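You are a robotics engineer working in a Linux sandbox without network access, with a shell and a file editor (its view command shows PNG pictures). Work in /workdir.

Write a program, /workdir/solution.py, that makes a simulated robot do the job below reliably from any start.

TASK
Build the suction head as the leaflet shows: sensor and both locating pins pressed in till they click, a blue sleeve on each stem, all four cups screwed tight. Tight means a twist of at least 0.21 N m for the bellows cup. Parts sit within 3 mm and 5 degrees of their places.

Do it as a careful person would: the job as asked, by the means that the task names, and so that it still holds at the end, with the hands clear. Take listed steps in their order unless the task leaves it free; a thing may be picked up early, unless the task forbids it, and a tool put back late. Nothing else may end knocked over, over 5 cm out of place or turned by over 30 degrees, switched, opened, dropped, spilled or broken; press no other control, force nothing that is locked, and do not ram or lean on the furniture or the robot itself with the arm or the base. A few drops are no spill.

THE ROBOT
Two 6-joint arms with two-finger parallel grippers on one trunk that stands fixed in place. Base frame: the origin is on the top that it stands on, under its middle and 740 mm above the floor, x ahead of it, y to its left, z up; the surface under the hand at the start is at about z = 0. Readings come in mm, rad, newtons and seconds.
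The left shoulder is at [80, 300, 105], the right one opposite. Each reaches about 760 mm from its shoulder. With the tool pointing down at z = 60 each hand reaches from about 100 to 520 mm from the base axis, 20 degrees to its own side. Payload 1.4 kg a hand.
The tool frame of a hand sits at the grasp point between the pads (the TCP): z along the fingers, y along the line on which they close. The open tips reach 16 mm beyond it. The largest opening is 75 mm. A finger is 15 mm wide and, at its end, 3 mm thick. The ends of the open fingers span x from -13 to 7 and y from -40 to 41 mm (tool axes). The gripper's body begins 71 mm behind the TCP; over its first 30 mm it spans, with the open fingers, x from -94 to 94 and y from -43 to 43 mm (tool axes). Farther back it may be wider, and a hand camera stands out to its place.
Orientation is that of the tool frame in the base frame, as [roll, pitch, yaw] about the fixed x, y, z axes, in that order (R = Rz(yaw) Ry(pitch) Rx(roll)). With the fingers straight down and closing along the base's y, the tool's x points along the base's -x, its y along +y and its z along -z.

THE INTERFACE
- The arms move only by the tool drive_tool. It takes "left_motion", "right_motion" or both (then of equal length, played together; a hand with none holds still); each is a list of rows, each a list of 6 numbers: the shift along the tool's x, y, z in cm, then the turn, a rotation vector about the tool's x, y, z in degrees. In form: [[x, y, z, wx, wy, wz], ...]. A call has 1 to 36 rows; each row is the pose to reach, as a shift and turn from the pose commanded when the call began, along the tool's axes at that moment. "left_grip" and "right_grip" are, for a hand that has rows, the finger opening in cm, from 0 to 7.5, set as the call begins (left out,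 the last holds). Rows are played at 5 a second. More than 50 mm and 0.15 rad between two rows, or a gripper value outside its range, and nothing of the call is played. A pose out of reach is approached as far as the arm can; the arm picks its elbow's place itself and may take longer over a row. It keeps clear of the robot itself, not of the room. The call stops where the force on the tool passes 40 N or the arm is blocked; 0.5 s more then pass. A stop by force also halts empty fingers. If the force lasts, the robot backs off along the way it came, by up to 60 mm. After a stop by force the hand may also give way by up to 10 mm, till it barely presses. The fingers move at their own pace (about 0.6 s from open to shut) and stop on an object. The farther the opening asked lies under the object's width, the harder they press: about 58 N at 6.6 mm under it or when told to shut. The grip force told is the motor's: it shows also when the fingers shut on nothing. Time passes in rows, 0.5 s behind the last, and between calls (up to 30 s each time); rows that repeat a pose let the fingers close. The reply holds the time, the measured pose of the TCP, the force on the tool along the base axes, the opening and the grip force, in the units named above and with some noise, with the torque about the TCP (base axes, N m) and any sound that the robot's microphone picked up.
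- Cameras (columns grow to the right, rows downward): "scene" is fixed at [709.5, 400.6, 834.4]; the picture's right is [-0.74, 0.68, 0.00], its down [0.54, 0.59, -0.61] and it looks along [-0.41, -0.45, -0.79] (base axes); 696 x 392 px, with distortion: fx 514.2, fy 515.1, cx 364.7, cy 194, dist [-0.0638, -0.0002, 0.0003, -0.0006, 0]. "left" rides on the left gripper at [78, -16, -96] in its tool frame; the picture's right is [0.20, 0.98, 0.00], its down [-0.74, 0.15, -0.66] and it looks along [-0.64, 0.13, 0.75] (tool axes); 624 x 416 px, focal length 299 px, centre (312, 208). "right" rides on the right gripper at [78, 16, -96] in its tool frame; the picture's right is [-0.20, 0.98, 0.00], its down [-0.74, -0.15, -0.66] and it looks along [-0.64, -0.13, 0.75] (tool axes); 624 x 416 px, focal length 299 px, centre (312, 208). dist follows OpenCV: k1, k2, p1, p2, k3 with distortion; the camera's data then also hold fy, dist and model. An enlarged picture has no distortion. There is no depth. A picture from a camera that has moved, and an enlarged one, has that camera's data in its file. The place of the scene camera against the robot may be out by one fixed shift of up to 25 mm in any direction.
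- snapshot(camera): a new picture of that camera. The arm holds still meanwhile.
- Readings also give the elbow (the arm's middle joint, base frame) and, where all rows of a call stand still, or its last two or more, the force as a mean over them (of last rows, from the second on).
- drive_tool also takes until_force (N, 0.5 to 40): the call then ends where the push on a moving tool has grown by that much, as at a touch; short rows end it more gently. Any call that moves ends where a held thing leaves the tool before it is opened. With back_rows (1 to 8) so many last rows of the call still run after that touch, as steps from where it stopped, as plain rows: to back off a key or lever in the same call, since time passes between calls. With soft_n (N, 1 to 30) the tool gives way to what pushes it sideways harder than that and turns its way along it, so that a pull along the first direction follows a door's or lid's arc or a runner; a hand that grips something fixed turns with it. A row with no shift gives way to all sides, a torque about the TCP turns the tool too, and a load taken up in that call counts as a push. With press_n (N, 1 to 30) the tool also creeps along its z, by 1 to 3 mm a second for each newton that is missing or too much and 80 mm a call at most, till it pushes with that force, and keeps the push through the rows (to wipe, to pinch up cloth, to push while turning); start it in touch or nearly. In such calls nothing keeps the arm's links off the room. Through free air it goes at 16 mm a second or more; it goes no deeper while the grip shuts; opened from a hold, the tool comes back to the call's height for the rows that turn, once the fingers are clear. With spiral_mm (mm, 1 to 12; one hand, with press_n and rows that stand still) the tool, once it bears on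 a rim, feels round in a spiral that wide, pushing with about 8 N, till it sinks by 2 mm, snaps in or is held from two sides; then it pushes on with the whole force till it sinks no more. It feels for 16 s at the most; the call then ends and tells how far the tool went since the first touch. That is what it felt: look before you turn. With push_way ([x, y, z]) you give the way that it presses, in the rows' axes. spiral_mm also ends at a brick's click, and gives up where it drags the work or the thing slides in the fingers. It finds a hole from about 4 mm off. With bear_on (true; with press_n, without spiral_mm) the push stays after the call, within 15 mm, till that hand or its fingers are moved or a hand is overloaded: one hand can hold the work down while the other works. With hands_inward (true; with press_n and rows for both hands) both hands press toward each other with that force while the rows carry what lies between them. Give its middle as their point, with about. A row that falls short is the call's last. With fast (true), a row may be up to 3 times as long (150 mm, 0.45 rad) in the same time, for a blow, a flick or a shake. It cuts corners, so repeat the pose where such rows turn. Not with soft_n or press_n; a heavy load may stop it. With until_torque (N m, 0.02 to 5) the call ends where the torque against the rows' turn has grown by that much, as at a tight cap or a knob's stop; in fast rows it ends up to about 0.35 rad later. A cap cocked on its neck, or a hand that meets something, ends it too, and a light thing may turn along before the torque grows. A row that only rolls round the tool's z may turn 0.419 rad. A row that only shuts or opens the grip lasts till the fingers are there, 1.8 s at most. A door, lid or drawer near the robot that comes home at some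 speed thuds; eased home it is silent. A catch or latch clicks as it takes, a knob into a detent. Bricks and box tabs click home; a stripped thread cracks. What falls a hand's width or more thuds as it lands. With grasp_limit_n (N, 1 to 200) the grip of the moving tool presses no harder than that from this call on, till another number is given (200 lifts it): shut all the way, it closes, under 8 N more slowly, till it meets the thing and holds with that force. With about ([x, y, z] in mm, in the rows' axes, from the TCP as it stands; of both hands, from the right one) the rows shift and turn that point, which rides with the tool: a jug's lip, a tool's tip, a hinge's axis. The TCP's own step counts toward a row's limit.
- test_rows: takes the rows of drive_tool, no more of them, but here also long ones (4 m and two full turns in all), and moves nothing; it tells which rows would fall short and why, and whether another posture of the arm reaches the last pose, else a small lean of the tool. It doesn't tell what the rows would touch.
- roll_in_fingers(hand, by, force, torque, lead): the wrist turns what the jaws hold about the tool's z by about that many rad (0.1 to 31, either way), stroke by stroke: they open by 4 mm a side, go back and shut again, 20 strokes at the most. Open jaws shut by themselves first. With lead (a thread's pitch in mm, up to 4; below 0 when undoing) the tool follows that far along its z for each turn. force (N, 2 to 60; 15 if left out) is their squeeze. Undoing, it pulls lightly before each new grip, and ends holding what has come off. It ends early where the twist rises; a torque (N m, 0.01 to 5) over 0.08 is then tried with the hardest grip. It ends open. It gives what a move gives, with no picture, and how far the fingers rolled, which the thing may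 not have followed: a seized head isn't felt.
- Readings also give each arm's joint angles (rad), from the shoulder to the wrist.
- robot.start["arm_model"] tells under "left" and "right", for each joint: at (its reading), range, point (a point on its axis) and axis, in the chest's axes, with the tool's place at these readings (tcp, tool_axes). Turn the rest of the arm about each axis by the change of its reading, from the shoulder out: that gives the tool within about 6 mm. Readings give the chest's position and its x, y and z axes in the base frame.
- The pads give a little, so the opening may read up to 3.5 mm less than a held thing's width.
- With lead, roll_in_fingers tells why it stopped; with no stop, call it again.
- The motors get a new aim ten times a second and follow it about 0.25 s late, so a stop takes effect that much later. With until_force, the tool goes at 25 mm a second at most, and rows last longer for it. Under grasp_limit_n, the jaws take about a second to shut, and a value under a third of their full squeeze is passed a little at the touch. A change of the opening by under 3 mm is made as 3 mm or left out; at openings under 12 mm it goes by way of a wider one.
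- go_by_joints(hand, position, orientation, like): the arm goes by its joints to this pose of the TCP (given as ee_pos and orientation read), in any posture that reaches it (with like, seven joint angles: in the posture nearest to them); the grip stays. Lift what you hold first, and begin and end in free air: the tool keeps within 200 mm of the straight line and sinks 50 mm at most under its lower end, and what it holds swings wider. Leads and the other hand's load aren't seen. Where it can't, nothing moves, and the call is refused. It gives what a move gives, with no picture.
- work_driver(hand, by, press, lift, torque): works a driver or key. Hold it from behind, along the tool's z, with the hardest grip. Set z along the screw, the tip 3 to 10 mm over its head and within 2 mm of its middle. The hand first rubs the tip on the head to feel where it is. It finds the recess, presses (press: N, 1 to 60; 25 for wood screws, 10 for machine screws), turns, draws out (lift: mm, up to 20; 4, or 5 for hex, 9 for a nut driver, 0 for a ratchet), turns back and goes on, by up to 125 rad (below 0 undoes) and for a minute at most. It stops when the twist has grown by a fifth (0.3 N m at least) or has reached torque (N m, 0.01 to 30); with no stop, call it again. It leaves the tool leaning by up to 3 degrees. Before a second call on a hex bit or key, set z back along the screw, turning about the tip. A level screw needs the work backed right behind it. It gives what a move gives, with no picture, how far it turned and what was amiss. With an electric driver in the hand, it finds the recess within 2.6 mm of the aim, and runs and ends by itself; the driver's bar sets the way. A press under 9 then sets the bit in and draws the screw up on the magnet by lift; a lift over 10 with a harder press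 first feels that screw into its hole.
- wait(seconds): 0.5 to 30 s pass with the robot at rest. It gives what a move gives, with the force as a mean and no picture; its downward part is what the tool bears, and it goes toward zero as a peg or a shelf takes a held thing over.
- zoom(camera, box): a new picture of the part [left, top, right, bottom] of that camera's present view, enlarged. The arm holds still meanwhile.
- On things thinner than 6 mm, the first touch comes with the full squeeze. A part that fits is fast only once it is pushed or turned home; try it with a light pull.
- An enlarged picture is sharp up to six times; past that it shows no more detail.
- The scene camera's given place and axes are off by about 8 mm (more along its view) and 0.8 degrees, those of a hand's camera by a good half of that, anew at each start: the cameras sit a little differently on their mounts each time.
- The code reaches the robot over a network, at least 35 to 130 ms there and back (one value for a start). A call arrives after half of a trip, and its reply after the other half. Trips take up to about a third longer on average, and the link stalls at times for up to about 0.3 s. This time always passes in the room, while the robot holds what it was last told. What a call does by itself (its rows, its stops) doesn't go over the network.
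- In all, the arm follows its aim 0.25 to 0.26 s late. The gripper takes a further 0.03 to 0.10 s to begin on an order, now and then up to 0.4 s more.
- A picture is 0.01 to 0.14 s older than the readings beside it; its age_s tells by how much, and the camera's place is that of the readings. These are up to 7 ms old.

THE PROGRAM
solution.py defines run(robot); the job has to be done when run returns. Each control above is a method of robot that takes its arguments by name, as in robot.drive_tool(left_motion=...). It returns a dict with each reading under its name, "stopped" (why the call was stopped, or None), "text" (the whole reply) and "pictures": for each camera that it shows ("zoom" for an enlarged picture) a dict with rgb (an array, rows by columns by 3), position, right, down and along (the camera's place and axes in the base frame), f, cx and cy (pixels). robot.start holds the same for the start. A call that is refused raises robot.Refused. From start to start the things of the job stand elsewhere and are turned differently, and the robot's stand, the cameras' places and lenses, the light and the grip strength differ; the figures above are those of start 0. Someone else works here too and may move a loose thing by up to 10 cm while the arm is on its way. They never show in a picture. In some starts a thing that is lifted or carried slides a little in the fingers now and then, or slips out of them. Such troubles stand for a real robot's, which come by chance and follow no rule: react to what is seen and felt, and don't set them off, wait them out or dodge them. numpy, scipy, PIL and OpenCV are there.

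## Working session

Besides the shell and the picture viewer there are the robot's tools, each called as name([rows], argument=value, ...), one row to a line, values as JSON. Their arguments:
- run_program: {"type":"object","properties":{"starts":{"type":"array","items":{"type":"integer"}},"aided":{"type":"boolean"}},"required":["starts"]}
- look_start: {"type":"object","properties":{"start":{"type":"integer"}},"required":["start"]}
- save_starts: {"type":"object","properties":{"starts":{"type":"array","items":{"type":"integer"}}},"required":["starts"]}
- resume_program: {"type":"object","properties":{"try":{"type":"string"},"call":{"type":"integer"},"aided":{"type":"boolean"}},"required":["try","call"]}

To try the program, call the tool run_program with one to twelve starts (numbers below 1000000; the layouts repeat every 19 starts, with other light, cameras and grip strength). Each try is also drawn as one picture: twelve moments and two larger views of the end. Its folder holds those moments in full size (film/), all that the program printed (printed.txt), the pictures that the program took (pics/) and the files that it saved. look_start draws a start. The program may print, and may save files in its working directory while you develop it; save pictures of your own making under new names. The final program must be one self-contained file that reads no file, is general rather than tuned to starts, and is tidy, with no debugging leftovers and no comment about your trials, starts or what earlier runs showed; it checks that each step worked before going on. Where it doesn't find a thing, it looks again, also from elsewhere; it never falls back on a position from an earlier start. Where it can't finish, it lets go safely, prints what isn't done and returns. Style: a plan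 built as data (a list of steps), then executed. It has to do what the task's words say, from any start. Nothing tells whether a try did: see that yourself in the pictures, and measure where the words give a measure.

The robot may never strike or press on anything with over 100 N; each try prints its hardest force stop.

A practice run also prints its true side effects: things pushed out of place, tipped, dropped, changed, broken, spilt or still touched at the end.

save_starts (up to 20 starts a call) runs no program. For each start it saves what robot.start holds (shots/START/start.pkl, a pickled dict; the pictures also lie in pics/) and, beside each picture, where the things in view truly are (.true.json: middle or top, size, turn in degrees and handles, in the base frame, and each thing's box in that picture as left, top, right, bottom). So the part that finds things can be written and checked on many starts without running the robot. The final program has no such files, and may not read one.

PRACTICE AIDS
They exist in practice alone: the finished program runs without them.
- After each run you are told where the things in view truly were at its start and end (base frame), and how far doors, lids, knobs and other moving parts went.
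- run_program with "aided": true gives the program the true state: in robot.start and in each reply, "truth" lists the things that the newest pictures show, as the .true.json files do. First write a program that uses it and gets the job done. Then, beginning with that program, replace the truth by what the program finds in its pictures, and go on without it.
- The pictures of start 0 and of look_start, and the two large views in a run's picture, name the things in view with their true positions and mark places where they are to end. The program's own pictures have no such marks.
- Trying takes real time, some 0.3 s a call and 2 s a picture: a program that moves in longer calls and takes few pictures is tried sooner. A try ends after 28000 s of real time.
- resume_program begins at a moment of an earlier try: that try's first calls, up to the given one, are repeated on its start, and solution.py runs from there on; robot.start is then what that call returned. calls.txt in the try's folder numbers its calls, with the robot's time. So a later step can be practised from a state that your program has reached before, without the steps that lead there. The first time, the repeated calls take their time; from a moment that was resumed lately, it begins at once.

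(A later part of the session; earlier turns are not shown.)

```bash
cd /workdir && cat src/a_base.py src/b_shapes.py src/c_things.py
```

```text
"""Builds the suction head: sensor, two locating pins, four sleeves, four cups.

Lengths are in mm and angles in rad. A pose is a 4 x 4 matrix. Every part is found with the
scene camera, measured with the hand camera before the grip and again in the fingers, and
lined up with the plate as the same camera sees it.
"""
import functools
import itertools
import re
from contextlib import suppress
from dataclasses import dataclass

import cv2
import numpy as np
from scipy.sparse.csgraph import dijkstra
from scipy.spatial.transform import Rotation

UP = np.array([0.0, 0.0, 1.0])
DEG = np.pi / 180


class Setback(Exception):
    """An attempt that did not work; it may be made again."""


class Stop(Setback):
    """A move that ended before its last row."""


# ---------------------------------------------------------------- poses

def turn(axis, angle):
    """Rotation matrix about the x, y or z axis."""
    c, s = np.cos(angle), np.sin(angle)
    return np.array({"x": [[1, 0, 0], [0, c, -s], [0, s, c]],
                     "y": [[c, 0, s], [0, 1, 0], [-s, 0, c]],
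                     "z": [[c, -s, 0], [s, c, 0], [0, 0, 1]]}[axis])


def pose(position=(0, 0, 0), axes=None):
    matrix = np.eye(4)
    matrix[:3, 3] = position
    if axes is not None:
        matrix[:3, :3] = axes
    return matrix


def small_pose(six):
    """Pose from a shift and a rotation vector."""
    return pose(six[:3], cv2.Rodrigues(np.array(six[3:], float))[0])


def six_of(matrix):
    return np.r_[matrix[:3, 3], Rotation.from_matrix(matrix[:3, :3]).as_rotvec()]


def inverse(matrix):
    return pose(-matrix[:3, :3].T @ matrix[:3, 3], matrix[:3, :3].T)


def apply(matrix, points):
    return np.asarray(points, float) @ matrix[:3, :3].T + matrix[:3, 3]


def shifted(matrix, offset):
    return pose(matrix[:3, 3] + offset, matrix[:3, :3])


def flat_pose(x, y, yaw=0.0, z=0.0):
    return pose((x, y, z), turn("z", yaw))


def bearing(vector):
    return np.arctan2(vector[1], vector[0])


def norm(vector):
    return np.linalg.norm(vector, axis=-1)


def unit(vector):
    return vector / np.maximum(norm(vector), 1e-9)[..., None]


def wrapped(angle):
    return (angle + np.pi) % (2 * np.pi) - np.pi


def jacobian(function, x, step=1e-4):
    value = function(x)
    return value, np.stack([(function(x + step * e) - value) / step for e in np.eye(len(x))], -1)


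# ---------------------------------------------------------------- shapes

def ring(radius, height, spacing, centre=(0, 0)):
    """Points and tangents of a level circle."""
    count = max(12, int(2 * np.pi * radius / spacing))
    angle = np.arange(count) * 2 * np.pi / count
    c, s = np.cos(angle), np.sin(angle)
    return (np.c_[centre[0] + radius * c, centre[1] + radius * s, np.full(count, height)],
            np.c_[-s, c, np.zeros(count)])


def line(start, end, spacing):
    """Points and tangents of a straight edge."""
    start, end = np.asarray(start, float), np.asarray(end, float)
    count = max(2, int(norm(end - start) / spacing))
    share = (np.arange(count)[:, None] + 0.5) / count
    return start + share * (end - start), np.tile(unit(end - start), (count, 1))


def joined(edges):
    return np.vstack([e[0] for e in edges]), np.vstack([e[1] for e in edges])


class Turned:
    """A turned part: its outline is (radius, height) pairs from the foot upward."""

    def __init__(self, outline, rings, flanks):
        self.outline = np.array(outline, float)
        self.rings, self.flanks = rings, flanks
        self.radius, self.height = self.outline.max(0)

    def edges(self, eye, spacing=1.5):
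        """The rims and flanks that show from the eye, in the part's own frame."""
        found = [ring(r, h, spacing) for r, h in self.rings]
        for index in self.flanks:
            (r0, h0), (r1, h1) = self.outline[index:index + 2]
            cosine = (r0 + (r1 - r0) / (h1 - h0) * (eye[2] - h0)) / max(norm(eye[:2]), 1e-6)
            for side in (-1, 1) if abs(cosine) < 1 else ():
                out = turn("z", bearing(eye) + side * np.arccos(cosine))[:, 0]
                found.append(line(out * r0 + UP * h0, out * r1 + UP * h1, spacing))
        points, tangents = joined(found)
        shown = ~self.hides(points, eye, -0.12)
        return points[shown], tangents[shown]

    def hides(self, points, eye, margin):
        """Which points the part, grown by the margin, covers as seen from the eye."""
        rays = unit(eye - points)
        middle = np.sum((UP * self.height / 2 - points) * rays, 1)
        span = np.hypot(self.radius, self.height / 2) + margin
        hidden = norm(points + middle[:, None] * rays - UP * self.height / 2) < span
        along = np.maximum(middle[hidden, None] + np.linspace(-span, span, 64), 0.6)
        walk = points[hidden, None] + along[..., None] * rays[hidden, None]
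        level = walk[..., 2]
        wall = np.interp(level, self.outline[:, 1], self.outline[:, 0]) + margin
        inside = (norm(walk[..., :2]) < wall) & (level > -margin) & (level < self.height + margin)
        hidden[hidden] = inside.any(1)
        return hidden

    def hull(self, low=0.0, high=99.0):
        """Points on the surface between two heights."""
        return np.vstack([ring(r, h, 3)[0] for r, h in self.outline if low <= h <= high])


class Slab:
    """A flat block with holes; its frame lies in the middle of its top."""

    def __init__(self, half_length, half_width, thickness, holes):
        self.half = np.array([half_length, half_width])
        self.thickness, self.holes = thickness, holes
        self.corners = np.array([(1, 1, 0), (-1, 1, 0), (-1, -1, 0), (1, -1, 0)]) * [*self.half, 0]

    def edges(self, eye, spacing=3.0):
        found = [ring(radius, 0, spacing / 2, centre) for centre, radius in self.holes]
        for start, end in zip(self.corners, np.roll(self.corners, -1, 0)):
            outside = (eye - start) @ unit(np.cross(end - start, UP))
            face = outside * self.thickness / eye[2]
            if face > 0:
                found.append(line(start - UP * self.thickness, end - UP * self.thickness, spacing))
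            if face <= 0 or face > 2.5:
                found.append(line(start, end, spacing))
        return joined(found)

    def hides(self, points, eye, margin):
        rays = eye - points
        low, high = np.r_[-self.half, -self.thickness] - margin, np.r_[self.half, 0] + margin
        with np.errstate(divide="ignore", invalid="ignore"):
            a, b = (low - points) / rays, (high - points) / rays
        return np.maximum(np.minimum(a, b).max(1), 0) < np.maximum(a, b).min(1)

    def hull(self):
        return np.vstack([self.corners, self.corners - UP * self.thickness])


class Group:
    """Shapes at fixed poses in one frame; they hide each other, as do the screens."""

    def __init__(self, members, screens=()):
        self.members, self.screens = list(members), list(screens)

    def edges(self, eye):
        found = []
        for index, (shape, place) in enumerate(self.members):
            points, tangents = shape.edges(apply(inverse(place), eye))
            points, tangents = apply(place, points), tangents @ place[:3, :3].T
            others = [m for k, m in enumerate(self.members) if k != index and isinstance(m[0], Turned)]
            for other, at in others + self.screens:
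                back = inverse(at)
                shown = ~other.hides(apply(back, points), apply(back, eye), 0.8)
                points, tangents = points[shown], tangents[shown]
            found.append((points, tangents))
        return joined(found)


# ---------------------------------------------------------------- the things of the job

SLEEVE = Turned([(10.5, 0), (10.5, 22)], rings=[(10.5, 0), (10.5, 22), (4.5, 22)], flanks=[0])
SENSOR = Turned([(8, 0), (9, 1), (9, 11.99), (12, 12), (12, 49.5), (10.6, 49.51), (10.6, 55), (9.5, 56)],
                rings=[(9, 1), (12, 12), (12, 49.5), (10.6, 55)], flanks=[1, 3])
PIN = Turned([(4.5, 0), (6, 2), (6, 11.99), (9, 12), (9, 42), (3, 58)],
             rings=[(6, 2), (9, 12), (3, 58)], flanks=[1, 3, 4])
CUP = Turned([(15.9, 0), (15.9, 14.2), (9, 14.21), (12.9, 17.9), (9, 22), (12.9, 26), (9, 30), (14.8, 36.6),
              (14.8, 37.4)], rings=[(15.9, 0), (15.9, 14.2), (12.9, 17.9), (12.9, 26), (14.8, 37.1)], flanks=[0])
STEM = Turned([(3.95, 0), (3.95, 29.4), (3.3, 30)], rings=[(3.95, 0), (3.3, 30)], flanks=[0])
PLATE_TOP = 58.0
STEM_PLACES = [(x, y) for x in (-68, 68) for y in (-36, 36)]
PIN_PLACES = [(0, -42), (0, 42)]
PLATE = Slab(92, 58, 15.3, [((0, 0), 9.3)] + [(seat, 6.3) for seat in PIN_PLACES])
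PLATE_BLOCK = Slab(91, 57, 19, [])
FLANGE = Turned([(50, 0), (50, 10), (36, 10.01), (36, 39)], rings=[], flanks=[])
FITTING = np.array([(x, y, z) for x in (90, 116) for y in (-8, 8) for z in (-16, 0)], float)
HOLDER_TOP, HOLDER_DEPTH = 20.0, 12.0
HOLDER = Slab(80, 28, 20, [((0, 0), 9.3), ((-55, 0), 6.3), ((55, 0), 6.3)])
HOLDER_SLOTS = [-55.0, 0.0, 55.0]
BOARD = pose((0, -96.5, 0), turn("x", np.arctan2(265, 134.5)))
BOARD_HEIGHT = 297
DRAWINGS = [(-147, 198, 80, 34, 1.0), (-49, 198, 80, 34, 0.5), (49, 198, 80, 34, 0.5), (148, 198, 80, 34, 0.5),
            (-148, 42, 70, 30, 0.3), (-25, 55, 100, 40, 0.7), (121, 66, 126, 83, 1.0)]
LEAFLET_FACES = [((1, 0, 0), 210), ((-1, 0, 0), 210), ((0, -0.892, 0.452), 86), ((0, 0.976, 0.217), 94), (UP, 265)]
LEAFLET_CORNERS = np.array([(x, y, z) for x in (-210, 210) for y, z in ((-96.5, 0), (38, 265), (96.5, 0))])
MAST = np.array([(*point, 30) for point in np.linspace((0, 0, 70), (-148, 0, 555), 14)] + [(0, 0, 25, 48)])


@dataclass(frozen=True)
class Kind:
    """A kind of part. Its foot meets its seat at the height mouth over the plate and ends at home."""
    name: str
    shape: Turned
    width: float
    hold: float
    mouth: float
    home: float

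    def resting(self, spot, heading=0.0, tip=0.0):
        """The pose of such a part that rests with its middle over the spot, tipped toward the heading."""
        axes, (radii, heights) = turn("z", heading) @ turn("y", tip), self.shape.outline.T
        lowest = (heights * np.cos(tip) - radii * abs(np.sin(tip))).min()
        return pose(spot - axes[:, 2] * (1, 1, 0) * self.shape.height / 2 - UP * lowest, axes)


SENSORS = Kind("sensor", SENSOR, width=24, hold=28, mouth=0, home=-12)
PINS = Kind("locating pin", PIN, width=18, hold=27, mouth=0, home=-12)
SLEEVES = Kind("sleeve", SLEEVE, width=21, hold=11, mouth=30, home=0)
CUPS = Kind("cup", CUP, width=31, hold=8, mouth=30, home=22)


class Fingers:
    """The two fingers at an opening, in the tool's frame."""

    TIP = 16.0

    def __init__(self, opening):
        self.opening = opening

    def corner(self, side, x, outward, z):
        return np.array([x, side * (self.opening / 2 + outward), z])

    def edges(self, eye):
        outer = [(7, 2.5, 14), (7, 7.0, -12.1), (7, 18.4, -40)]
        inner = [(7, 2.5, 14), (7, 0, 16), (-4.8, 0, 16), (-16.8, 0, 2.6), (-43.2, 0, -35)]
        return joined([line(self.corner(side, *a), self.corner(side, *b), 1.5)
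                       for side in (-1, 1) for path in (outer, inner) for a, b in zip(path, path[1:])])

    def hulls(self):
        """Convex pieces that cover the fingers and the body behind them."""
        tip = [(7, 0, 16), (7, 3, 16), (-5, 0, 16), (-5, 3, 16)]
        waist = [(7, 0, -12), (7, 7, -12), (-28, 0, -12), (-28, 7, -12)]
        root = [(x, outward, z) for x in (8, -60) for outward in (0, 25) for z in (-50, -64)]
        body = [(x, y, z) for x in (10, -94) for y in (-65, 65) for z in (-54, -75)]
        return [np.array([self.corner(side, *p) for p in piece])
                for side in (-1, 1) for piece in (tip + waist, waist + root)] + [np.array(body, float)]
```

```bash
cd /workdir && cat src/d_vision.py src/e_reach.py
```

```text
# ---------------------------------------------------------------- pictures

def picture_from(robot, camera, box=None):
    if box is None:
        return robot.snapshot(camera=camera)["pictures"][camera]
    return robot.zoom(camera=camera, box=box)["pictures"]["zoom"]


class View:
    """One picture with its camera's data. Points are in the camera's frame unless named as room points."""

    def __init__(self, picture):
        self.rgb = np.ascontiguousarray(picture["rgb"][..., :3])
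        self.f, self.centre = picture["f"], np.array([picture["cx"], picture["cy"]]) - 0.5
        if picture.get("dist") is not None:
            lens = np.array([[self.f, 0, self.centre[0]],
                             [0, picture.get("fy", self.f), self.centre[1]], [0, 0, 1]])
            ideal = np.array([[self.f, 0, self.centre[0]], [0, self.f, self.centre[1]], [0, 0, 1]])
            self.rgb = cv2.undistort(self.rgb, lens, np.array(picture["dist"], float), None, ideal)
        u, _, v = np.linalg.svd(np.array([picture["right"], picture["down"], picture["along"]]).T)
        self.told = self.camera = pose(picture["position"], u @ v)
        self.size = np.array(self.rgb.shape[1::-1])
        self.smooth = cv2.GaussianBlur(self.rgb.astype(np.float32), (0, 0), 0.9)
        self.slopes = None
        self.blocked = np.zeros(self.rgb.shape[:2], np.uint8)

    def ratio(self, upper, lower):
        """The logarithm of one colour channel over another."""
        return np.log((self.smooth[..., upper] + 8) / (self.smooth[..., lower] + 8))

    def orange(self):
        return np.clip((self.ratio(0, 2) - 0.35) / 0.5, 0, 1)

    def coarse(self, feature, shrink):
        """A smaller view that shows a feature, 0 to 1, in place of the colours."""
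        size = tuple(int(v) for v in self.size // shrink)
        crop = (slice(size[1] * shrink), slice(size[0] * shrink))
        grey = cv2.resize(np.float32(feature[crop]) * 40, size, interpolation=cv2.INTER_AREA)
        cx, cy = (self.centre + 0.5) / shrink
        right, down, along, position = self.told[:3].T
        view = View(dict(rgb=np.dstack([grey] * 3), f=self.f / shrink, cx=cx, cy=cy,
                         right=right, down=down, along=along, position=position))
        view.blocked = cv2.dilate(cv2.resize(self.blocked[crop], size), np.ones((3, 3), np.uint8))
        return view

    def pixels(self, points):
        return points[..., :2] / np.maximum(points[..., 2:], 1.0) * self.f + self.centre

    def local(self, room_points):
        return apply(inverse(self.camera), room_points)

    def sample(self, image, pixels):
        table = np.ascontiguousarray(pixels, np.float32).reshape(len(pixels), -1, 2)
        found = np.concatenate([cv2.remap(image, table[k:k + 30000], None, cv2.INTER_LINEAR,
                                          borderMode=cv2.BORDER_REPLICATE) for k in range(0, len(table), 30000)])
        return found.reshape(pixels.shape[:-1] + image.shape[2:])

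    def read(self, feature, room_points):
        """The feature at the room points; 0 where they are out of view."""
        seen = self.local(room_points)
        pixels = self.pixels(seen)
        inside = ((pixels > 1) & (pixels < self.size - 2)).all(-1) & (seen[..., 2] > 40)
        return self.sample(np.float32(feature), pixels) * inside

    def is_open(self, pixels):
        """Which pixels lie in the picture and not on the robot."""
        inside = ((pixels > 3) & (pixels < self.size - 4)).all(-1)
        cell = np.clip(pixels, 0, self.size - 1).astype(int)
        return inside & (self.blocked[cell[..., 1], cell[..., 0]] == 0)

    def covered_by(self, room_points, grow=0.0):
        """Which pixels the hull of the points covers, grown by some pixels."""
        seen, mask = self.local(room_points), np.zeros_like(self.blocked)
        if seen[:, 2].max() > 1:
            corners = cv2.convexHull(np.clip(self.pixels(seen) * 16, -2e5, 2e5).astype(np.int32))
            cv2.fillConvexPoly(mask, corners, 1, shift=4)
            cv2.polylines(mask, [corners], True, 1, max(1, int(2 * grow)), shift=4)
        return mask

    def block(self, room_points, grow=2.0):
        self.blocked |= self.covered_by(room_points, grow)

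    def box_round(self, room_points, margin=12):
        """The box of the picture that shows these points."""
        pixels = self.pixels(self.local(room_points))
        half = self.size * np.clip(((np.ptp(pixels, axis=0) / 2 + margin) / self.size).max(), 0.1, 0.5)
        middle = np.clip((pixels.min(0) + pixels.max(0)) / 2, half, self.size - half)
        return [int(v) for v in (*(middle - half), *(middle + half))]

    def block_balls(self, balls, grow):
        for centre, radius in zip(self.local(balls[:, :3]), balls[:, 3] + grow):
            pixel = self.pixels(centre)
            if centre[2] > radius and np.abs(pixel).max() < 3000:
                cv2.circle(self.blocked, (int(pixel[0]), int(pixel[1])), int(self.f * radius / centre[2]), 1, -1)

    def outline(self, place, points, tangents):
        """Pixels and normals of a shape's edges, and which of them can be seen."""
        seen = apply(place, points)
        pixels = self.pixels(seen)
        along = unit(self.pixels(apply(place, points + 0.1 * tangents)) - pixels)
        return pixels, np.c_[-along[:, 1], along[:, 0]], self.is_open(pixels) & (seen[:, 2] > 15)

    def edge_score(self, pixels, normals):
        """How plainly the picture shows edges with these normals at these pixels, 0 to 1."""
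        if self.slopes is None:
            soft = cv2.GaussianBlur(self.smooth, (0, 0), 0.9)
            du, dv = (cv2.Sobel(soft, cv2.CV_32F, *order) / 8 for order in ((1, 0), (0, 1)))
            self.slopes = np.dstack([(du * du).sum(2), (du * dv).sum(2), (dv * dv).sum(2)])
        uu, uv, vv = np.moveaxis(self.sample(self.slopes, pixels), -1, 0)
        a, b = normals.T
        across = np.sqrt(np.maximum(a * a * uu + 2 * a * b * uv + b * b * vv, 0))
        along = np.sqrt(np.maximum(uu + vv - across ** 2, 0))
        return np.maximum(across - 1.5 * along, 0) / (across + 2.5)

    def nearest_edges(self, pixels, normals, reach):
        """Offsets along the normals to the colour edges within reach, and their strengths."""
        steps = np.arange(-reach - 1, reach + 1.01, 0.5)
        across = pixels[:, None] + steps[:, None] * normals[:, None]
        sideways = np.c_[normals[:, 1], -normals[:, 0]][:, None]
        colour = sum(self.sample(self.smooth, across + k * sideways) for k in (-1.2, 0, 1.2)) / 3
        slope, steps = norm(colour[:, 2:] - colour[:, :-2]), steps[1:-1]
        peak = np.zeros(slope.shape, bool)
        peak[:, 1:-1] = (slope[:, 1:-1] >= slope[:, 2:]) & (slope[:, 1:-1] > slope[:, :-2])
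        merit = peak * np.sqrt(slope) * np.exp(-0.5 * (steps / (0.7 * reach)) ** 2)
        best, row = np.clip(merit.argmax(1), 1, len(steps) - 2), np.arange(len(pixels))
        before, top, after = slope[row, best - 1], slope[row, best], slope[row, best + 1]
        fine = np.clip(0.25 * (before - after) / np.minimum(before - 2 * top + after, -1e-6), -0.5, 0.5)
        return steps[best] + fine, top * peak[row, best]


@dataclass
class Fit:
    """A shape's place, how many of its edge points the pictures show, and how many of these lie on an edge."""
    x: np.ndarray
    place: np.ndarray
    shown: int
    count: int

    @property
    def share(self):
        return self.count / max(self.shown, 1)


def fit_edges(views, shape, place_of, x, prior, spread, reaches=(5, 3, 2, 1.5), shows=None):
    """Moves a shape until its edges lie on those of the pictures, all taken from one place.

    place_of(x) is the shape's pose in the camera's frame; x is expected at prior +- spread.
    """
    x, stiffness = np.array(x, float), np.diag(1 / np.square(spread))
    for reach in reaches:
        place = place_of(x)
        points, tangents = shape.edges(inverse(place)[:3, 3])
        if shows is not None:
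            shown = shows(apply(place, points))
            points, tangents = points[shown], tangents[shown]
        rows, gaps, strengths = [np.zeros((0, len(x)))], [[]], [[]]
        for view in views:
            pixels, normals, shown = view.outline(place, points, tangents)
            if shown.any():
                gap, strength = view.nearest_edges(pixels[shown], normals[shown], reach)
                slope = jacobian(lambda y: view.pixels(apply(place_of(y), points[shown])), x)[1]
                rows.append(np.einsum("ni,nik->nk", normals[shown], slope))
                gaps.append(gap)
                strengths.append(strength)
        rows, gaps, strengths = np.vstack(rows), np.concatenate(gaps), np.concatenate(strengths)
        trust = strengths ** 2 / (strengths ** 2 + 3.0 ** 2)
        step = np.zeros(len(x))
        for scale in (1.0, 0.6, 0.4, 0.3, 0.3):
            weight = trust / (1 + ((gaps - rows @ step) / (scale * reach)) ** 2) ** 2 / 0.6 ** 2
            information = rows.T @ (weight[:, None] * rows)
            step = np.linalg.solve(information + stiffness, rows.T @ (weight * gaps) + stiffness @ (prior - x))
        x += step
    met = (np.abs(gaps - rows @ step) < 0.8) & (strengths > 1.5)
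    return Fit(x, place_of(x), len(met), int(met.sum()))


def grid(*spans):
    """All combinations of steps; a span is (half range, step), or 0 for none."""
    steps = [np.arange(-int(s[0] / s[1]), int(s[0] / s[1]) + 1) * s[1] if s else [0.0] for s in spans]
    return np.stack(np.meshgrid(*steps), -1).reshape(-1, len(spans))


def find_edges(views, shape, place_of, prior, spread, trials, reaches=(4, 3, 2, 1.5), shows=None, keep=3):
    """Like fit_edges, but begins at the most promising of many trial offsets from the prior."""
    view, prior, place = views[0], np.array(prior, float), place_of(np.array(prior, float))
    points, tangents = shape.edges(inverse(place)[:3, 3])
    _, normals, shown = view.outline(place, points, tangents)
    if shows is not None:
        shown &= shows(apply(place, points))
    chosen = np.flatnonzero(shown)[::1 + shown.sum() // 250]
    starts = [prior]
    if len(chosen) > 10:
        pixels, slope = jacobian(lambda x: view.pixels(apply(place_of(x), points[chosen])), prior)
        moved = pixels + np.einsum("nik,tk->tni", slope, trials)
        score = view.edge_score(moved, normals[chosen]).mean(1)
        score -= 0.003 * np.sum((trials / spread) ** 2, 1)
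        starts = []
        while len(starts) < keep and score.max() > -1:
            best = score.argmax()
            starts.append(prior + trials[best])
            score[np.abs(moved[:, ::8] - moved[best, ::8]).max((1, 2)) < 4] = -9
    fits = [fit_edges(views, shape, place_of, x, prior, spread, reaches, shows) for x in starts]
    return max(fits, key=lambda f: f.share - 0.003 * np.sum(((f.x - prior) / spread) ** 2))


# ---------------------------------------------------------------- the arms' geometry
# A posture is six angles: swing, shoulder, elbow, wrist pitch, wrist tilt, roll.

BASES = {"left": np.array([60.0, 300.0, 105.0]), "right": np.array([60.0, -300.0, 105.0])}
SHOULDER_OUT, UPPER_ARM, FOREARM, WRIST_DROP = 20.0, 264.0, np.array([245.0, 0, 60.0]), 74.0
WRIST_TO_TCP = np.array([44.0, 0, 166.3])
LOWEST = np.array([-2.5, -0.45, 0.75, -1.536, -1.5, -2.059])
HIGHEST = np.array([2.5, 2.059, 3.054, 1.536, 1.5, 2.059])
LEVERS = np.array([380.0, 380, 330, 240, 170, 110])
DOWN = np.diag([-1.0, 1, -1])


def turns(axis, angles):
    return Rotation.from_euler(axis, np.reshape(angles, (-1, 1))).as_matrix()


def links(hand, postures):
    """Points of the arm from the shoulder out, the wrist's axes and the tool's pose for each posture."""
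    q = np.atleast_2d(postures)
    swing = turns("z", q[:, 0])
    shoulder = BASES[hand] + swing[:, :, 0] * SHOULDER_OUT
    elbow = shoulder + (swing @ turns("y", q[:, 1]))[:, :, 2] * UPPER_ARM
    forearm_axes = swing @ turns("y", q[:, 1] + q[:, 2] - np.pi / 2)
    crook, knuckle = elbow + forearm_axes[:, :, 2] * FOREARM[2], elbow + forearm_axes @ FOREARM
    wrist_axes = swing @ turns("y", q[:, 1:4].sum(1) - np.pi)
    wrist = knuckle - wrist_axes[:, :, 2] * WRIST_DROP
    tool = np.tile(np.eye(4), (len(q), 1, 1))
    tool[:, :3, :3] = wrist_axes @ turns("x", q[:, 4]) @ turns("z", q[:, 5]) @ DOWN
    tool[:, :3, 3] = wrist + tool[:, :3, :3] @ WRIST_TO_TCP
    return shoulder, elbow, crook, knuckle, wrist, wrist_axes, tool


def tool_of(hand, posture):
    return links(hand, posture)[-1][0]


def posture_of(hand, tool):
    """The posture that puts the tool there, or None; joint ends are not looked at."""
    wrist = tool[:3, 3] - tool[:3, :3] @ WRIST_TO_TCP - BASES[hand]
    swing = bearing(wrist)
    rest = turn("z", -swing) @ tool[:3, :3] @ DOWN
    pitch = np.arctan2(rest[0, 2], rest[2, 2])
    out = norm(wrist[:2]) - SHOULDER_OUT + WRIST_DROP * np.sin(pitch)
    high = wrist[2] + WRIST_DROP * np.cos(pitch)
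    span = np.hypot(out, high)
    cosine = (UPPER_ARM ** 2 + span ** 2 - FOREARM @ FOREARM) / (2 * UPPER_ARM * span)
    if abs(cosine) >= 1:
        return None
    shoulder = np.arctan2(out, high) - np.arccos(cosine)
    elbow = (np.arctan2(out - UPPER_ARM * np.sin(shoulder), high - UPPER_ARM * np.cos(shoulder))
             + np.arctan2(FOREARM[2], FOREARM[0]) - shoulder)
    return np.array([swing, shoulder, elbow, pitch + np.pi - shoulder - elbow,
                     -np.arcsin(rest[1, 2]), np.arctan2(rest[1, 0], rest[1, 1])])


def leeway(posture):
    """How far the posture is from the joints' ends; a nearly straight elbow counts as an end."""
    return min((posture - LOWEST).min(), (HIGHEST - posture).min())


def hand_axes(heading, lean=0.0):
    """Tool axes with the camera looking along the heading and the fingers leaning that way."""
    return turn("z", heading) @ turn("y", -lean) @ DOWN


def hand_balls(hand, opening):
    """Balls (x, y, z, radius) that fill the gripper and its camera, in the tool's frame."""
    balls = []
    for z, back, thick in [(14.5, -4, 3), (8, -10, 4), (1, -17, 5.5), (-7, -28, 6.5), (-16, -42, 9),
                           (-27, -60, 13), (-40, -86, 19), (-54, -84, 25)]:
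        for x in np.linspace(back, 7 - thick / 2, 2 + int(-back / (thick + 3))):
            balls += [(x, side * (opening + thick) / 2, z, thick / 2) for side in (-1, 1)]
    wide = max(opening / 2 + 25, 43) - 16
    balls += [(x, y, -76, 19) for x in (-79, -55, -31, -7) for y in np.linspace(-wide, wide, 4)]
    balls += [(-44, 0, z, 35) for z in (-110, -140)] + [(-82, 0, -105, 18)]
    camera = np.array([85, 17 if hand == "right" else -17, -104])
    balls += [(*(camera + k * (np.array([-15, 0, -125]) - camera)), 9) for k in (0.25, 0.5, 0.75)]
    return np.array(balls + [(*camera, 19)], float)


def arm_balls(hand, postures, carried):
    """Centres and radii of balls that fill the arm; those carried by the tool come first."""
    shoulder, elbow, crook, knuckle, wrist, wrist_axes, tool = links(hand, postures)
    moved = np.einsum("nij,kj->nki", tool[:, :3, :3], carried[:, :3]) + tool[:, None, :3, 3]
    rest = [(wrist, 40), (wrist + 62 * wrist_axes[:, :, 0], 38)]
    rest += [(elbow, 48)] + [(crook + k * (knuckle - crook), 48) for k in np.linspace(0, 1, 7)]
    rest += [(shoulder + k * (elbow - shoulder), 42) for k in (-0.3, 0, 0.2, 0.4, 0.6, 0.8)]
    centres = np.concatenate([moved, np.stack([c for c, _ in rest], 1)], 1)
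    return centres, np.r_[carried[:, 3], [r for _, r in rest]]


class Obstacles:
    """What an arm has to keep off: convex blocks, upright posts and balls."""

    def __init__(self):
        self.blocks, self.posts, self.balls = [], [], np.zeros((0, 4))

    def add_block(self, place, faces):
        """Faces are (outward normal, distance from the origin) in the block's own frame."""
        normals = np.array([n for n, _ in faces], float) @ place[:3, :3].T
        self.blocks.append((normals, np.array([d for _, d in faces]) + normals @ place[:3, 3]))

    def add_box(self, place, half_x, half_y, depth=99.0):
        """The place is that of the middle of its top."""
        self.add_block(place, [((1, 0, 0), half_x), ((-1, 0, 0), half_x), ((0, 1, 0), half_y),
                               ((0, -1, 0), half_y), (UP, 0), (-UP, depth)])

    def add_post(self, position, radius, top):
        self.posts.append((position[0], position[1], radius, top))

    def distance(self, points, reach=150.0):
        """The distance of each point from the nearest obstacle, up to the reach."""
        flat = points.reshape(-1, 3)
        least = np.full(len(flat), reach)
        low, high = flat.min(0) - reach, flat.max(0) + reach
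        for normals, offsets in self.blocks:
            least = np.minimum(least, (flat @ normals.T - offsets).max(1))
        for x, y, radius, top in self.posts:
            if low[0] < x < high[0] and low[1] < y < high[1] and low[2] < top:
                aside, above = np.hypot(flat[:, 0] - x, flat[:, 1] - y) - radius, flat[:, 2] - top
                least = np.minimum(least, np.where((aside > 0) & (above > 0), np.hypot(aside, above),
                                                   np.maximum(aside, above)))
        for ball in self.balls[((self.balls[:, :3] > low) & (self.balls[:, :3] < high)).all(1)]:
            least = np.minimum(least, norm(flat - ball[:3]) - ball[3])
        return least.reshape(points.shape[:-1])

    def clearance(self, arm, postures, carried, floor=0.0):
        """The least gap of the arm in each posture to the obstacles, the floor and itself.

        The fingertips may come close to the table itself.
        """
        centres, radii = arm.fill(postures, carried)
        moving, upper_arm = centres[:, :-6], centres[:, None, -6:]
        above = moving[..., 2] - floor + 12 * (radii[:-6] < 3.5) * (floor == 0)
        gaps = np.minimum(self.distance(moving, 100.0), above) - radii[:-6]
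        bulky = np.flatnonzero(carried[:, 3] > 9)
        own = norm(centres[:, bulky, None] - upper_arm) - radii[bulky, None] - radii[-1]
        return np.minimum(gaps.min(1), own.min((1, 2)))


def travel(a, b):
    """About how far the hand goes between two postures."""
    return norm((np.asarray(a) - b) * LEVERS)


def between(a, b, step):
    return np.linspace(a, b, 2 + int(travel(a, b) / step))


def find_way(clearance, start, goal, wanted=22.0):
    """Postures that lead from start to goal with a gap that grows to the wanted one, or None."""
    ends = np.minimum(clearance(np.array([start, goal])), wanted) - 1.5

    def is_free(postures):
        needed = np.minimum(ends[0] + 0.1 * travel(postures, start), ends[1] + 0.1 * travel(postures, goal))
        return clearance(postures) >= np.minimum(needed, wanted)

    if is_free(between(start, goal, 10)).all():
        return [start, goal]
    random = np.random.default_rng(0)
    for spread in (40, 80, 140, 220):
        share = np.clip(random.uniform(-0.3, 1.3, (300, 1)), 0, 1)
        scatter = random.normal(size=(300, 6)) * random.uniform(0.3, 1, (300, 1)) * [0.6, 1, 1, 0.7, 0.15, 0.5]
        nodes = np.clip(start + share * (goal - start) + scatter * spread / LEVERS, LOWEST + 0.06, HIGHEST - 0.06)
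        nodes = np.vstack([start, goal, nodes[is_free(nodes)][:70]])
        cost, known = travel(nodes[:, None], nodes[None]) + 25.0, set()
        for _ in range(250):
            before = dijkstra(cost, indices=1, return_predecessors=True)[1]
            if before[0] < 0:
                break
            route = [0]
            while route[-1] != 1:
                route.append(before[route[-1]])
            for a, b in zip(route, route[1:]):
                if (a, b) not in known and not is_free(between(nodes[a], nodes[b], 10)).all():
                    cost[a, b] = cost[b, a] = np.inf
                    break
                known.add((a, b))
            else:
                return list(nodes[route])
    return None
```

```bash
cd /workdir && cat src/f_bench.py
```

```text
# ---------------------------------------------------------------- finding things on the bench

class Colours:
    """How much each pixel of a view looks like the mat and like the things on it, 0 to 1."""

    def __init__(self, view):
        self.view = view
        green, blue, light = view.ratio(1, 0), view.ratio(2, 1), np.log(view.smooth + 8)
        mat = (green > 0.2) & (blue < 0.25)
        mat = mat if mat.mean() > 0.01 else green >= np.median(green)
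        green = green / max(np.median(green[mat]), 0.25)
        blue, light = blue - np.median(blue[mat]), light - np.median(light[mat], 0)
        dim = np.clip(-light[..., 2] / 0.2 - 1.5, 0, 1)
        self.blue = np.clip((blue - 0.12 - 0.2 * dim) / 0.15, 0, 1)
        self.mat = np.clip((green - 0.3) / 0.3, 0, 1) * (1 - self.blue)
        self.orange = view.orange()
        plain = (1 - self.mat) * (1 - self.blue) * (1 - self.orange)
        self.pale = plain * np.clip(light[..., 0] / 0.4 - 1, 0, 1)
        self.dark = plain * np.clip(-light[..., 1] / 0.3, 0, 1)

    def shown(self, feature):
        """The feature where nothing known stands in the way, else 0."""
        return feature * (self.view.blocked == 0)

    # A mark is (feature, points of a thing, weight): what the picture has to show at these points.

    def plate_marks(self):
        return [(self.shown(self.orange - self.pale - self.mat), patch(88, 54, PLATE_TOP, 13), 1.0),
                (self.shown(self.orange), patch(102, 68, PLATE_TOP - 6, 9, rim=True), -0.6)]

    def leaflet_marks(self):
        points = patch(200, 138, 0, 17) + (0, BOARD_HEIGHT / 2, 0)
        tint = sum(depth * ((np.abs(points[:, 0] - u) < width / 2) & (np.abs(points[:, 1] - v) < height / 2))
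                   for u, v, width, height, depth in DRAWINGS)
        board, mat = apply(BOARD, points).round(3), self.shown(self.mat)
        return [(self.shown(self.orange), board, 6 * (tint - 0.25)), (mat, board, -2.0),
                (mat, patch(200, 0, 0, 20) + (0, -108, 0), 0.15)]

    def holder_marks(self, with_sensor):
        cap = ring(3, HOLDER_TOP - HOLDER_DEPTH + SENSOR.height - 1, 3)[0]
        return [(self.shown(self.pale - self.mat), patch(76, 24, HOLDER_TOP, 9), 1.0),
                (self.shown(self.pale - 0.3 * self.mat), patch(92, 40, HOLDER_TOP - 8, 9, rim=True), -0.8),
                (self.shown(self.orange) - 0.7, cap, 0.4 * with_sensor)]

    def part_marks(self, kind):
        if kind is SLEEVES:
            body = np.vstack([ring(7, z, 5)[0] for z in (3, 11, 20)])
            return [(self.shown(self.blue - self.mat), body, 1.0), (self.blue, ring(32, 11, 10)[0], -1.0)]
        body = np.vstack([ring(r, z, 6)[0] for r, z in ((8, 20), (8, 28), (11, 36), (4, 36))])
        around = np.vstack([ring(r, 22, 12)[0] for r in (36, 44)])
        return [(self.shown(self.dark - self.mat), body, 1.0), (0.3 * self.mat - 3 * self.dark, around, 1.0)]


def patch(half_x, half_y, z, step, rim=False):
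    """Points that fill a level rectangle, or only its rim."""
    xs, ys = (np.linspace(-half, half, 1 + int(2 * half / step)) for half in (half_x, half_y))
    return np.array([(x, y, z) for x in xs for y in ys if not rim or abs(x) == half_x or abs(y) == half_y])


def placings(view, marks, middle, span, step, yaws):
    """A thing's scores at the flat poses round the middle, as [yaw, x, y], and the steps in x and y."""
    border = int(max(norm(points[:, :2]).max() for _, points, _ in marks) / step) + 1
    steps = np.arange(-int(span / step) - border, int(span / step) + border + 1) * step
    ground = np.stack(np.meshgrid(middle[0] + steps, middle[1] + steps, 0, indexing="ij"), -1)[:, :, 0]
    size = len(steps) - 2 * border
    scores = np.zeros((len(yaws), size, size), np.float32)
    for feature, points, weight in marks:
        weights = np.broadcast_to(np.float32(weight / len(points)), len(points))
        for z in np.unique(points[:, 2]):
            level, chosen = view.read(feature, ground + UP * z), points[:, 2] == z
            for score, yaw in zip(scores, yaws):
                cells = np.rint(points[chosen] @ turn("z", yaw).T / step).astype(int) + border
                for (i, j, _), share in zip(cells, weights[chosen]):
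                    score += share * level[i:i + size, j:j + size]
    return scores, steps[border:-border]


def best_placing(view, marks, middle, span, step, yaws):
    """The flat pose that scores best, refined on a finer grid, and its score."""
    for _ in range(2):
        scores, steps = placings(view, marks, middle, span, step, yaws)
        k, i, j = np.unravel_index(scores.argmax(), scores.shape)
        middle, yaw = (middle[0] + steps[i], middle[1] + steps[j]), yaws[k]
        span, step, yaws = 2 * step, step / 3, yaw + np.linspace(-6, 6, 9) * DEG
    return flat_pose(*middle, yaw), float(scores.max())


def score_at(view, marks, place):
    return sum(np.mean(view.read(feature, apply(place, points)) * weight) for feature, points, weight in marks)


def peaks(view, marks, middle, span, least):
    """The places of a round thing that score above the least, with their scores, best first."""
    scores, steps = placings(view, marks, middle, span, 3.0, [0.0])
    scores, found = cv2.GaussianBlur(scores[0], (0, 0), 0.8), []
    while scores.max() > least:
        i, j = np.unravel_index(scores.argmax(), scores.shape)
        found.append((np.array([middle[0] + steps[i], middle[1] + steps[j], 0.0]), float(scores.max())))
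        cv2.circle(scores, (int(j), int(i)), 8, 0.0, -1)
    return found


# ---------------------------------------------------------------- what is known of the bench

@dataclass(eq=False)
class Part:
    """A part that is not yet built in. It rests on the spot, which is off by up to doubt."""
    kind: Kind
    spot: np.ndarray
    doubt: float
    heading: float = 0.0
    tip: float = 0.0
    slot: float = None
    failures: int = 0
    barred: tuple = ()

    @property
    def place(self):
        return self.kind.resting(self.spot, self.heading, self.tip)

    @property
    def middle(self):
        return apply(self.place, UP * self.kind.shape.height / 2)

    @property
    def top(self):
        return 2 * self.middle[2] - self.spot[2]

    @property
    def lying(self):
        return np.sin(self.tip) > 0.5

    def hull(self):
        return apply(self.place, self.kind.shape.hull())


class Bench:
    """The plate (the pose of its top), the leaflet, the holder and the parts, as last seen."""

    def __init__(self):
        self.plate = self.leaflet = self.holder = None
        self.holder_missed = True
        self.parts, self.built, self.fallen, self.walls = [], {}, [], []
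        self.ground = [base[:2] for base in BASES.values()]
        self.doubt = 30.0

    def fixtures(self):
        """The turned things on the plate, in its frame."""
        return ([(STEM, pose((*seat, 0))) for seat in STEM_PLACES if (CUPS, seat) not in self.built]
                + [(kind.shape, pose((*seat, height))) for (kind, seat), height in self.built.items()])

    def screens(self, frame, without):
        """What may hide a part from a camera, as shapes with their poses in the frame."""
        body = [(PLATE_BLOCK, np.eye(4)), (FLANGE, pose(-UP * PLATE_TOP))]
        things = [(shape, self.plate @ place) for shape, place in body + self.fixtures()]
        things += [(part.kind.shape, part.place) for part in self.parts if part not in without]
        return [(shape, inverse(frame) @ place) for shape, place in things if norm((place - frame)[:3, 3]) < 250]

    def set_holder(self, place, doubt):
        if self.holder is None:
            self.parts += [Part(PINS if slot else SENSORS, place[:3, 3], doubt, slot=slot) for slot in HOLDER_SLOTS]
        elif place[:3, 0] @ self.holder[:3, 0] < 0:
            place = place @ flat_pose(0, 0, np.pi)
        self.holder, self.holder_missed = place, False
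        for part in self.parts:
            if part.slot is not None:
                part.spot, part.doubt = apply(place, (part.slot, 0, -HOLDER_DEPTH)), doubt

    def find_plate(self, view, colours):
        """Finds the plate and the leaflet in a view of the whole bench; tells whether it did."""
        place, score = best_placing(view, colours.plate_marks(), (300, 0), 450, 9, np.arange(0, 180, 6) * DEG)
        self.plate = shifted(place, UP * PLATE_TOP)
        self.block_plate(view)
        facing = [yaw for yaw in np.arange(0, 360, 6) * DEG
                  if (place - view.camera)[:3, 3] @ turn("z", yaw)[:, 1] > -100]
        self.leaflet, leaflet_score = best_placing(view, colours.leaflet_marks(), place[:2, 3], 450, 12, facing)
        if self.plate[:3, 1] @ self.leaflet[:3, 1] < 0:
            self.plate = self.plate @ flat_pose(0, 0, np.pi)
        return score > 0.4 and leaflet_score > 0.2

    def set_walls(self, balls):
        """Takes walls to stand behind the leaflet and at the bench's end, but beyond these balls."""
        along, back = self.plate[:3, :2].T
        for normal, distance in ((back, back @ self.leaflet[:3, 3] + 100), (along, along @ self.plate[:3, 3] + 630)):
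            self.walls.append((normal, max(distance, (balls[:, :3] @ normal + balls[:, 3]).max() + 12)))

    def block_plate(self, view):
        view.block(apply(self.plate, np.vstack([PLATE.corners, PLATE.corners - UP * 22])))
        for side in (-1, 1):
            view.block(apply(self.plate, FITTING * (side, 1, 1)))
        for shape, place in self.fixtures():
            view.block(apply(self.plate @ place, shape.hull()))

    def survey(self, view, doubt, wide=False):
        """Takes in what a view shows; only a wide one shows enough of the leaflet to place it."""
        colours = Colours(view)
        self.block_plate(view)
        if wide:
            self.leaflet = self.followed(view, colours.leaflet_marks(), self.leaflet, 12, 0.3, 0.03)
        view.block(apply(self.leaflet, LEAFLET_CORNERS * (1.04, 1.08, 1.02)))
        self.survey_holder(view, colours, doubt)
        self.block_parts(view, [part for part in self.parts if part.kind in (SENSORS, PINS) or part.tip])
        for kind, least in ((SLEEVES, 0.4), (CUPS, 0.7)):
            self.survey_parts(view, colours, kind, least, doubt)

    @staticmethod
    def followed(view, marks, place, step, least, gain):
        """The place of a thing that may have been moved: a new one only if that fits plainly better."""
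        yaws = bearing(place[:, 0]) + np.arange(-42, 43, 6) * DEG
        found, score = best_placing(view, marks, place[:2, 3], 130, step, yaws)
        return found if score > max(least, score_at(view, marks, place) + gain) else place

    def survey_holder(self, view, colours, doubt):
        marks = colours.holder_marks(self.holder is None or any(part.slot == 0 for part in self.parts))
        if self.holder_missed:
            place, score = best_placing(view, marks, self.plate[:2, 3], 450, 6, np.arange(0, 180, 7.5) * DEG)
            if score < 0.42 or not self.is_on_table(place[:3, 3], beside_holder=False):
                return
            self.set_holder(shifted(place, UP * HOLDER_TOP), doubt)
        known = flat_pose(*self.holder[:2, 3], bearing(self.holder[:, 0]))
        place = self.followed(view, marks, known, 6, 0.42, 0.15)
        if place is not known:
            self.set_holder(shifted(place, UP * HOLDER_TOP), doubt)
        view.block(apply(self.holder, HOLDER.hull() * 1.05))

    def block_parts(self, view, parts):
        for part in parts:
            view.block(apply(part.place, part.kind.shape.hull() * (1.4, 1.4, 1.05)))

    def is_on_table(self, position, beside_holder=True):
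        """Whether a loose part can stand there: ahead of the robot, beside its feet, and not far from the plate."""
        x, y, _ = apply(inverse(self.plate), position)
        on_foot = norm(position[:2]) < 58 or abs(position[0] - 60) < 44 and abs(abs(position[1]) - 300) < 108
        taken = [(self.plate, (50, 50)), (self.leaflet, (205, 90))]
        if beside_holder and not self.holder_missed:
            taken.append((self.holder, HOLDER.half + 6))
        covered = any((np.abs(apply(inverse(at), position)[:2]) < half).all() for at, half in taken)
        return position[0] > -60 and not on_foot and not covered and abs(x) < 480 and -340 < y < 300

    def survey_parts(self, view, colours, kind, least, doubt):
        eye, seen = view.camera[:3, 3], []
        for position, _ in peaks(view, colours.part_marks(kind), self.plate[:2, 3], 540, least):
            if eye[2] - kind.shape.height < 0.35 * norm(eye - position) or not self.is_on_table(position):
                continue
            known = [(norm((p.middle - position)[:2]), p) for p in self.parts if p.kind is kind and p not in seen]
            gap, part = min(known, key=lambda pair: pair[0], default=(np.inf, None))
            if gap > 32:
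                part = Part(kind, position, doubt)
                self.parts.append(part)
            elif not part.tip and (doubt < part.doubt or gap > 2.5 * doubt):
                part.spot, part.doubt = position, doubt
            seen.append(part)
        bare = colours.shown(colours.mat)
        for part in [p for p in self.parts if p.kind is kind and p not in seen]:
            misplaced = part.doubt >= 5 and not self.is_on_table(part.spot)
            if misplaced or view.read(bare, part.middle + patch(6, 6, 0, 4)).mean() > 0.85:
                self.parts.remove(part)

    def forget_doubtful(self):
        """Drops the standing sleeves and cups that were never measured closely, so that they are looked for anew."""
        self.parts = [part for part in self.parts if part.doubt < 5 or part.slot is not None or part.tip]

    def unknown_things(self, view):
        """Spots on the table and on the plate where the view shows something that is not known to be there."""
        colours = Colours(view)
        self.block_parts(view, self.parts)
        for shape, place in self.fixtures():
            view.block(apply(self.plate @ place, shape.hull() * (1.25, 1.25, 1.03)))
        top = apply(self.plate, PLATE.corners * 0.97)
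        on_plate = colours.shown(1 - colours.orange) * view.covered_by(top)
        self.block_plate(view)
        view.block(apply(self.leaflet, LEAFLET_CORNERS * (1.02, 1.04, 1.02)))
        if self.holder is not None:
            view.block(apply(self.holder, HOLDER.hull() * 1.05))
        found = []
        for level, odd, least in ((0.0, colours.shown(1 - colours.mat), 0.4), (PLATE_TOP, on_plate, 0.3)):
            marks = [(odd, np.vstack([ring(r, level + 9, 4)[0] for r in (3, 7)]), 1.0), (odd, ring(42, level + 9, 10)[0], -1.5)]
            for spot, score in peaks(view, marks, self.plate[:2, 3], 120 if level else 540, least):
                inside = (np.abs(apply(inverse(self.plate), spot)[:2]) < PLATE.half).all()
                if inside if level else self.is_on_table(spot):
                    found.append((score, spot + UP * level))
        return [spot for _, spot in sorted(found, key=lambda pair: -pair[0])]

    def recognised(self, view, kind, spot, doubt):
        """The part of this kind that the view shows resting near the spot in whatever way, or None."""
        def tried(heading, tip):
            def place_of(x):
                return inverse(view.camera) @ kind.resting(spot + x[:3], heading + x[3], tip)

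            shape = Group([(kind.shape, np.eye(4))], self.screens(kind.resting(spot, heading, tip), ()))
            turning = 0.11 if tip == np.pi / 2 else 1e-4
            fit = find_edges([view], shape, place_of, np.zeros(4), np.array([25, 25, 1, turning]),
                             grid((24, 1), (24, 1), 0, (turning, 0.1)), (6, 4, 3, 2), keep=1)
            tried.log.append((fit.share, fit.count, heading + fit.x[3], tip, shape, fit))  #DEV
            return fit.share * (fit.count > 40), Part(kind, spot + fit.x[:3], doubt, heading + fit.x[3], tip)

        tried.log = []  #DEV
        ways = [(0.0, 0.0)] + [(0.0, np.pi)] * (kind is CUPS) + [(k * np.pi / 10, np.pi / 2) for k in range(20)]
        share, part = max((tried(*way) for way in ways), key=lambda pair: pair[0])
        tried.log.sort(key=lambda e: -e[0]); log('! recognised', kind.name, part.spot.round(), [(round(float(e[0]), 2), e[1], round(e[2] / DEG), round(e[3] / DEG)) for e in tried.log[:4]], show=([view], *tried.log[0][4:]))  #DEV
        return part if share > 0.5 else None

    def obstacles(self, without=None):
        """What the arms keep off, but for one part or what stands at one seat."""
        found = Obstacles()
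        grow = self.doubt
        found.add_box(self.plate, PLATE.half[0] + grow, PLATE.half[1] + grow, 20)
        found.add_box(self.plate, FITTING[:, 0].max() + grow, 8 + grow, 20)
        found.add_post(self.plate[:3, 3], FLANGE.radius, FLANGE.height)
        for shape, place in self.fixtures():
            top = apply(self.plate @ place, UP * shape.height)
            if tuple(place[:2, 3]) != without:
                found.add_post(top, shape.radius + grow, top[2])
        found.add_block(self.leaflet, [(normal, far + 8 + 0.6 * grow) for normal, far in LEAFLET_FACES])
        for normal, distance in self.walls:
            found.add_block(np.eye(4), [(-normal, -distance)])
        if self.holder is not None:
            found.add_box(self.holder, *HOLDER.half)
        for part in self.parts:
            if part is not without:
                shape = part.kind.shape
                for height in np.linspace(3, shape.height - 3, 5) if part.lying else [0]:
                    found.add_post(apply(part.place, UP * height), shape.radius + part.doubt / 2, part.top)
        for base in BASES.values():
            found.add_box(pose((base[0], base[1], 50)), 48, 112)
        found.add_post((0, 0), 52, 55)
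        found.add_post((0, 0), 46, 125)
        found.balls = MAST[:9]
        return found
```

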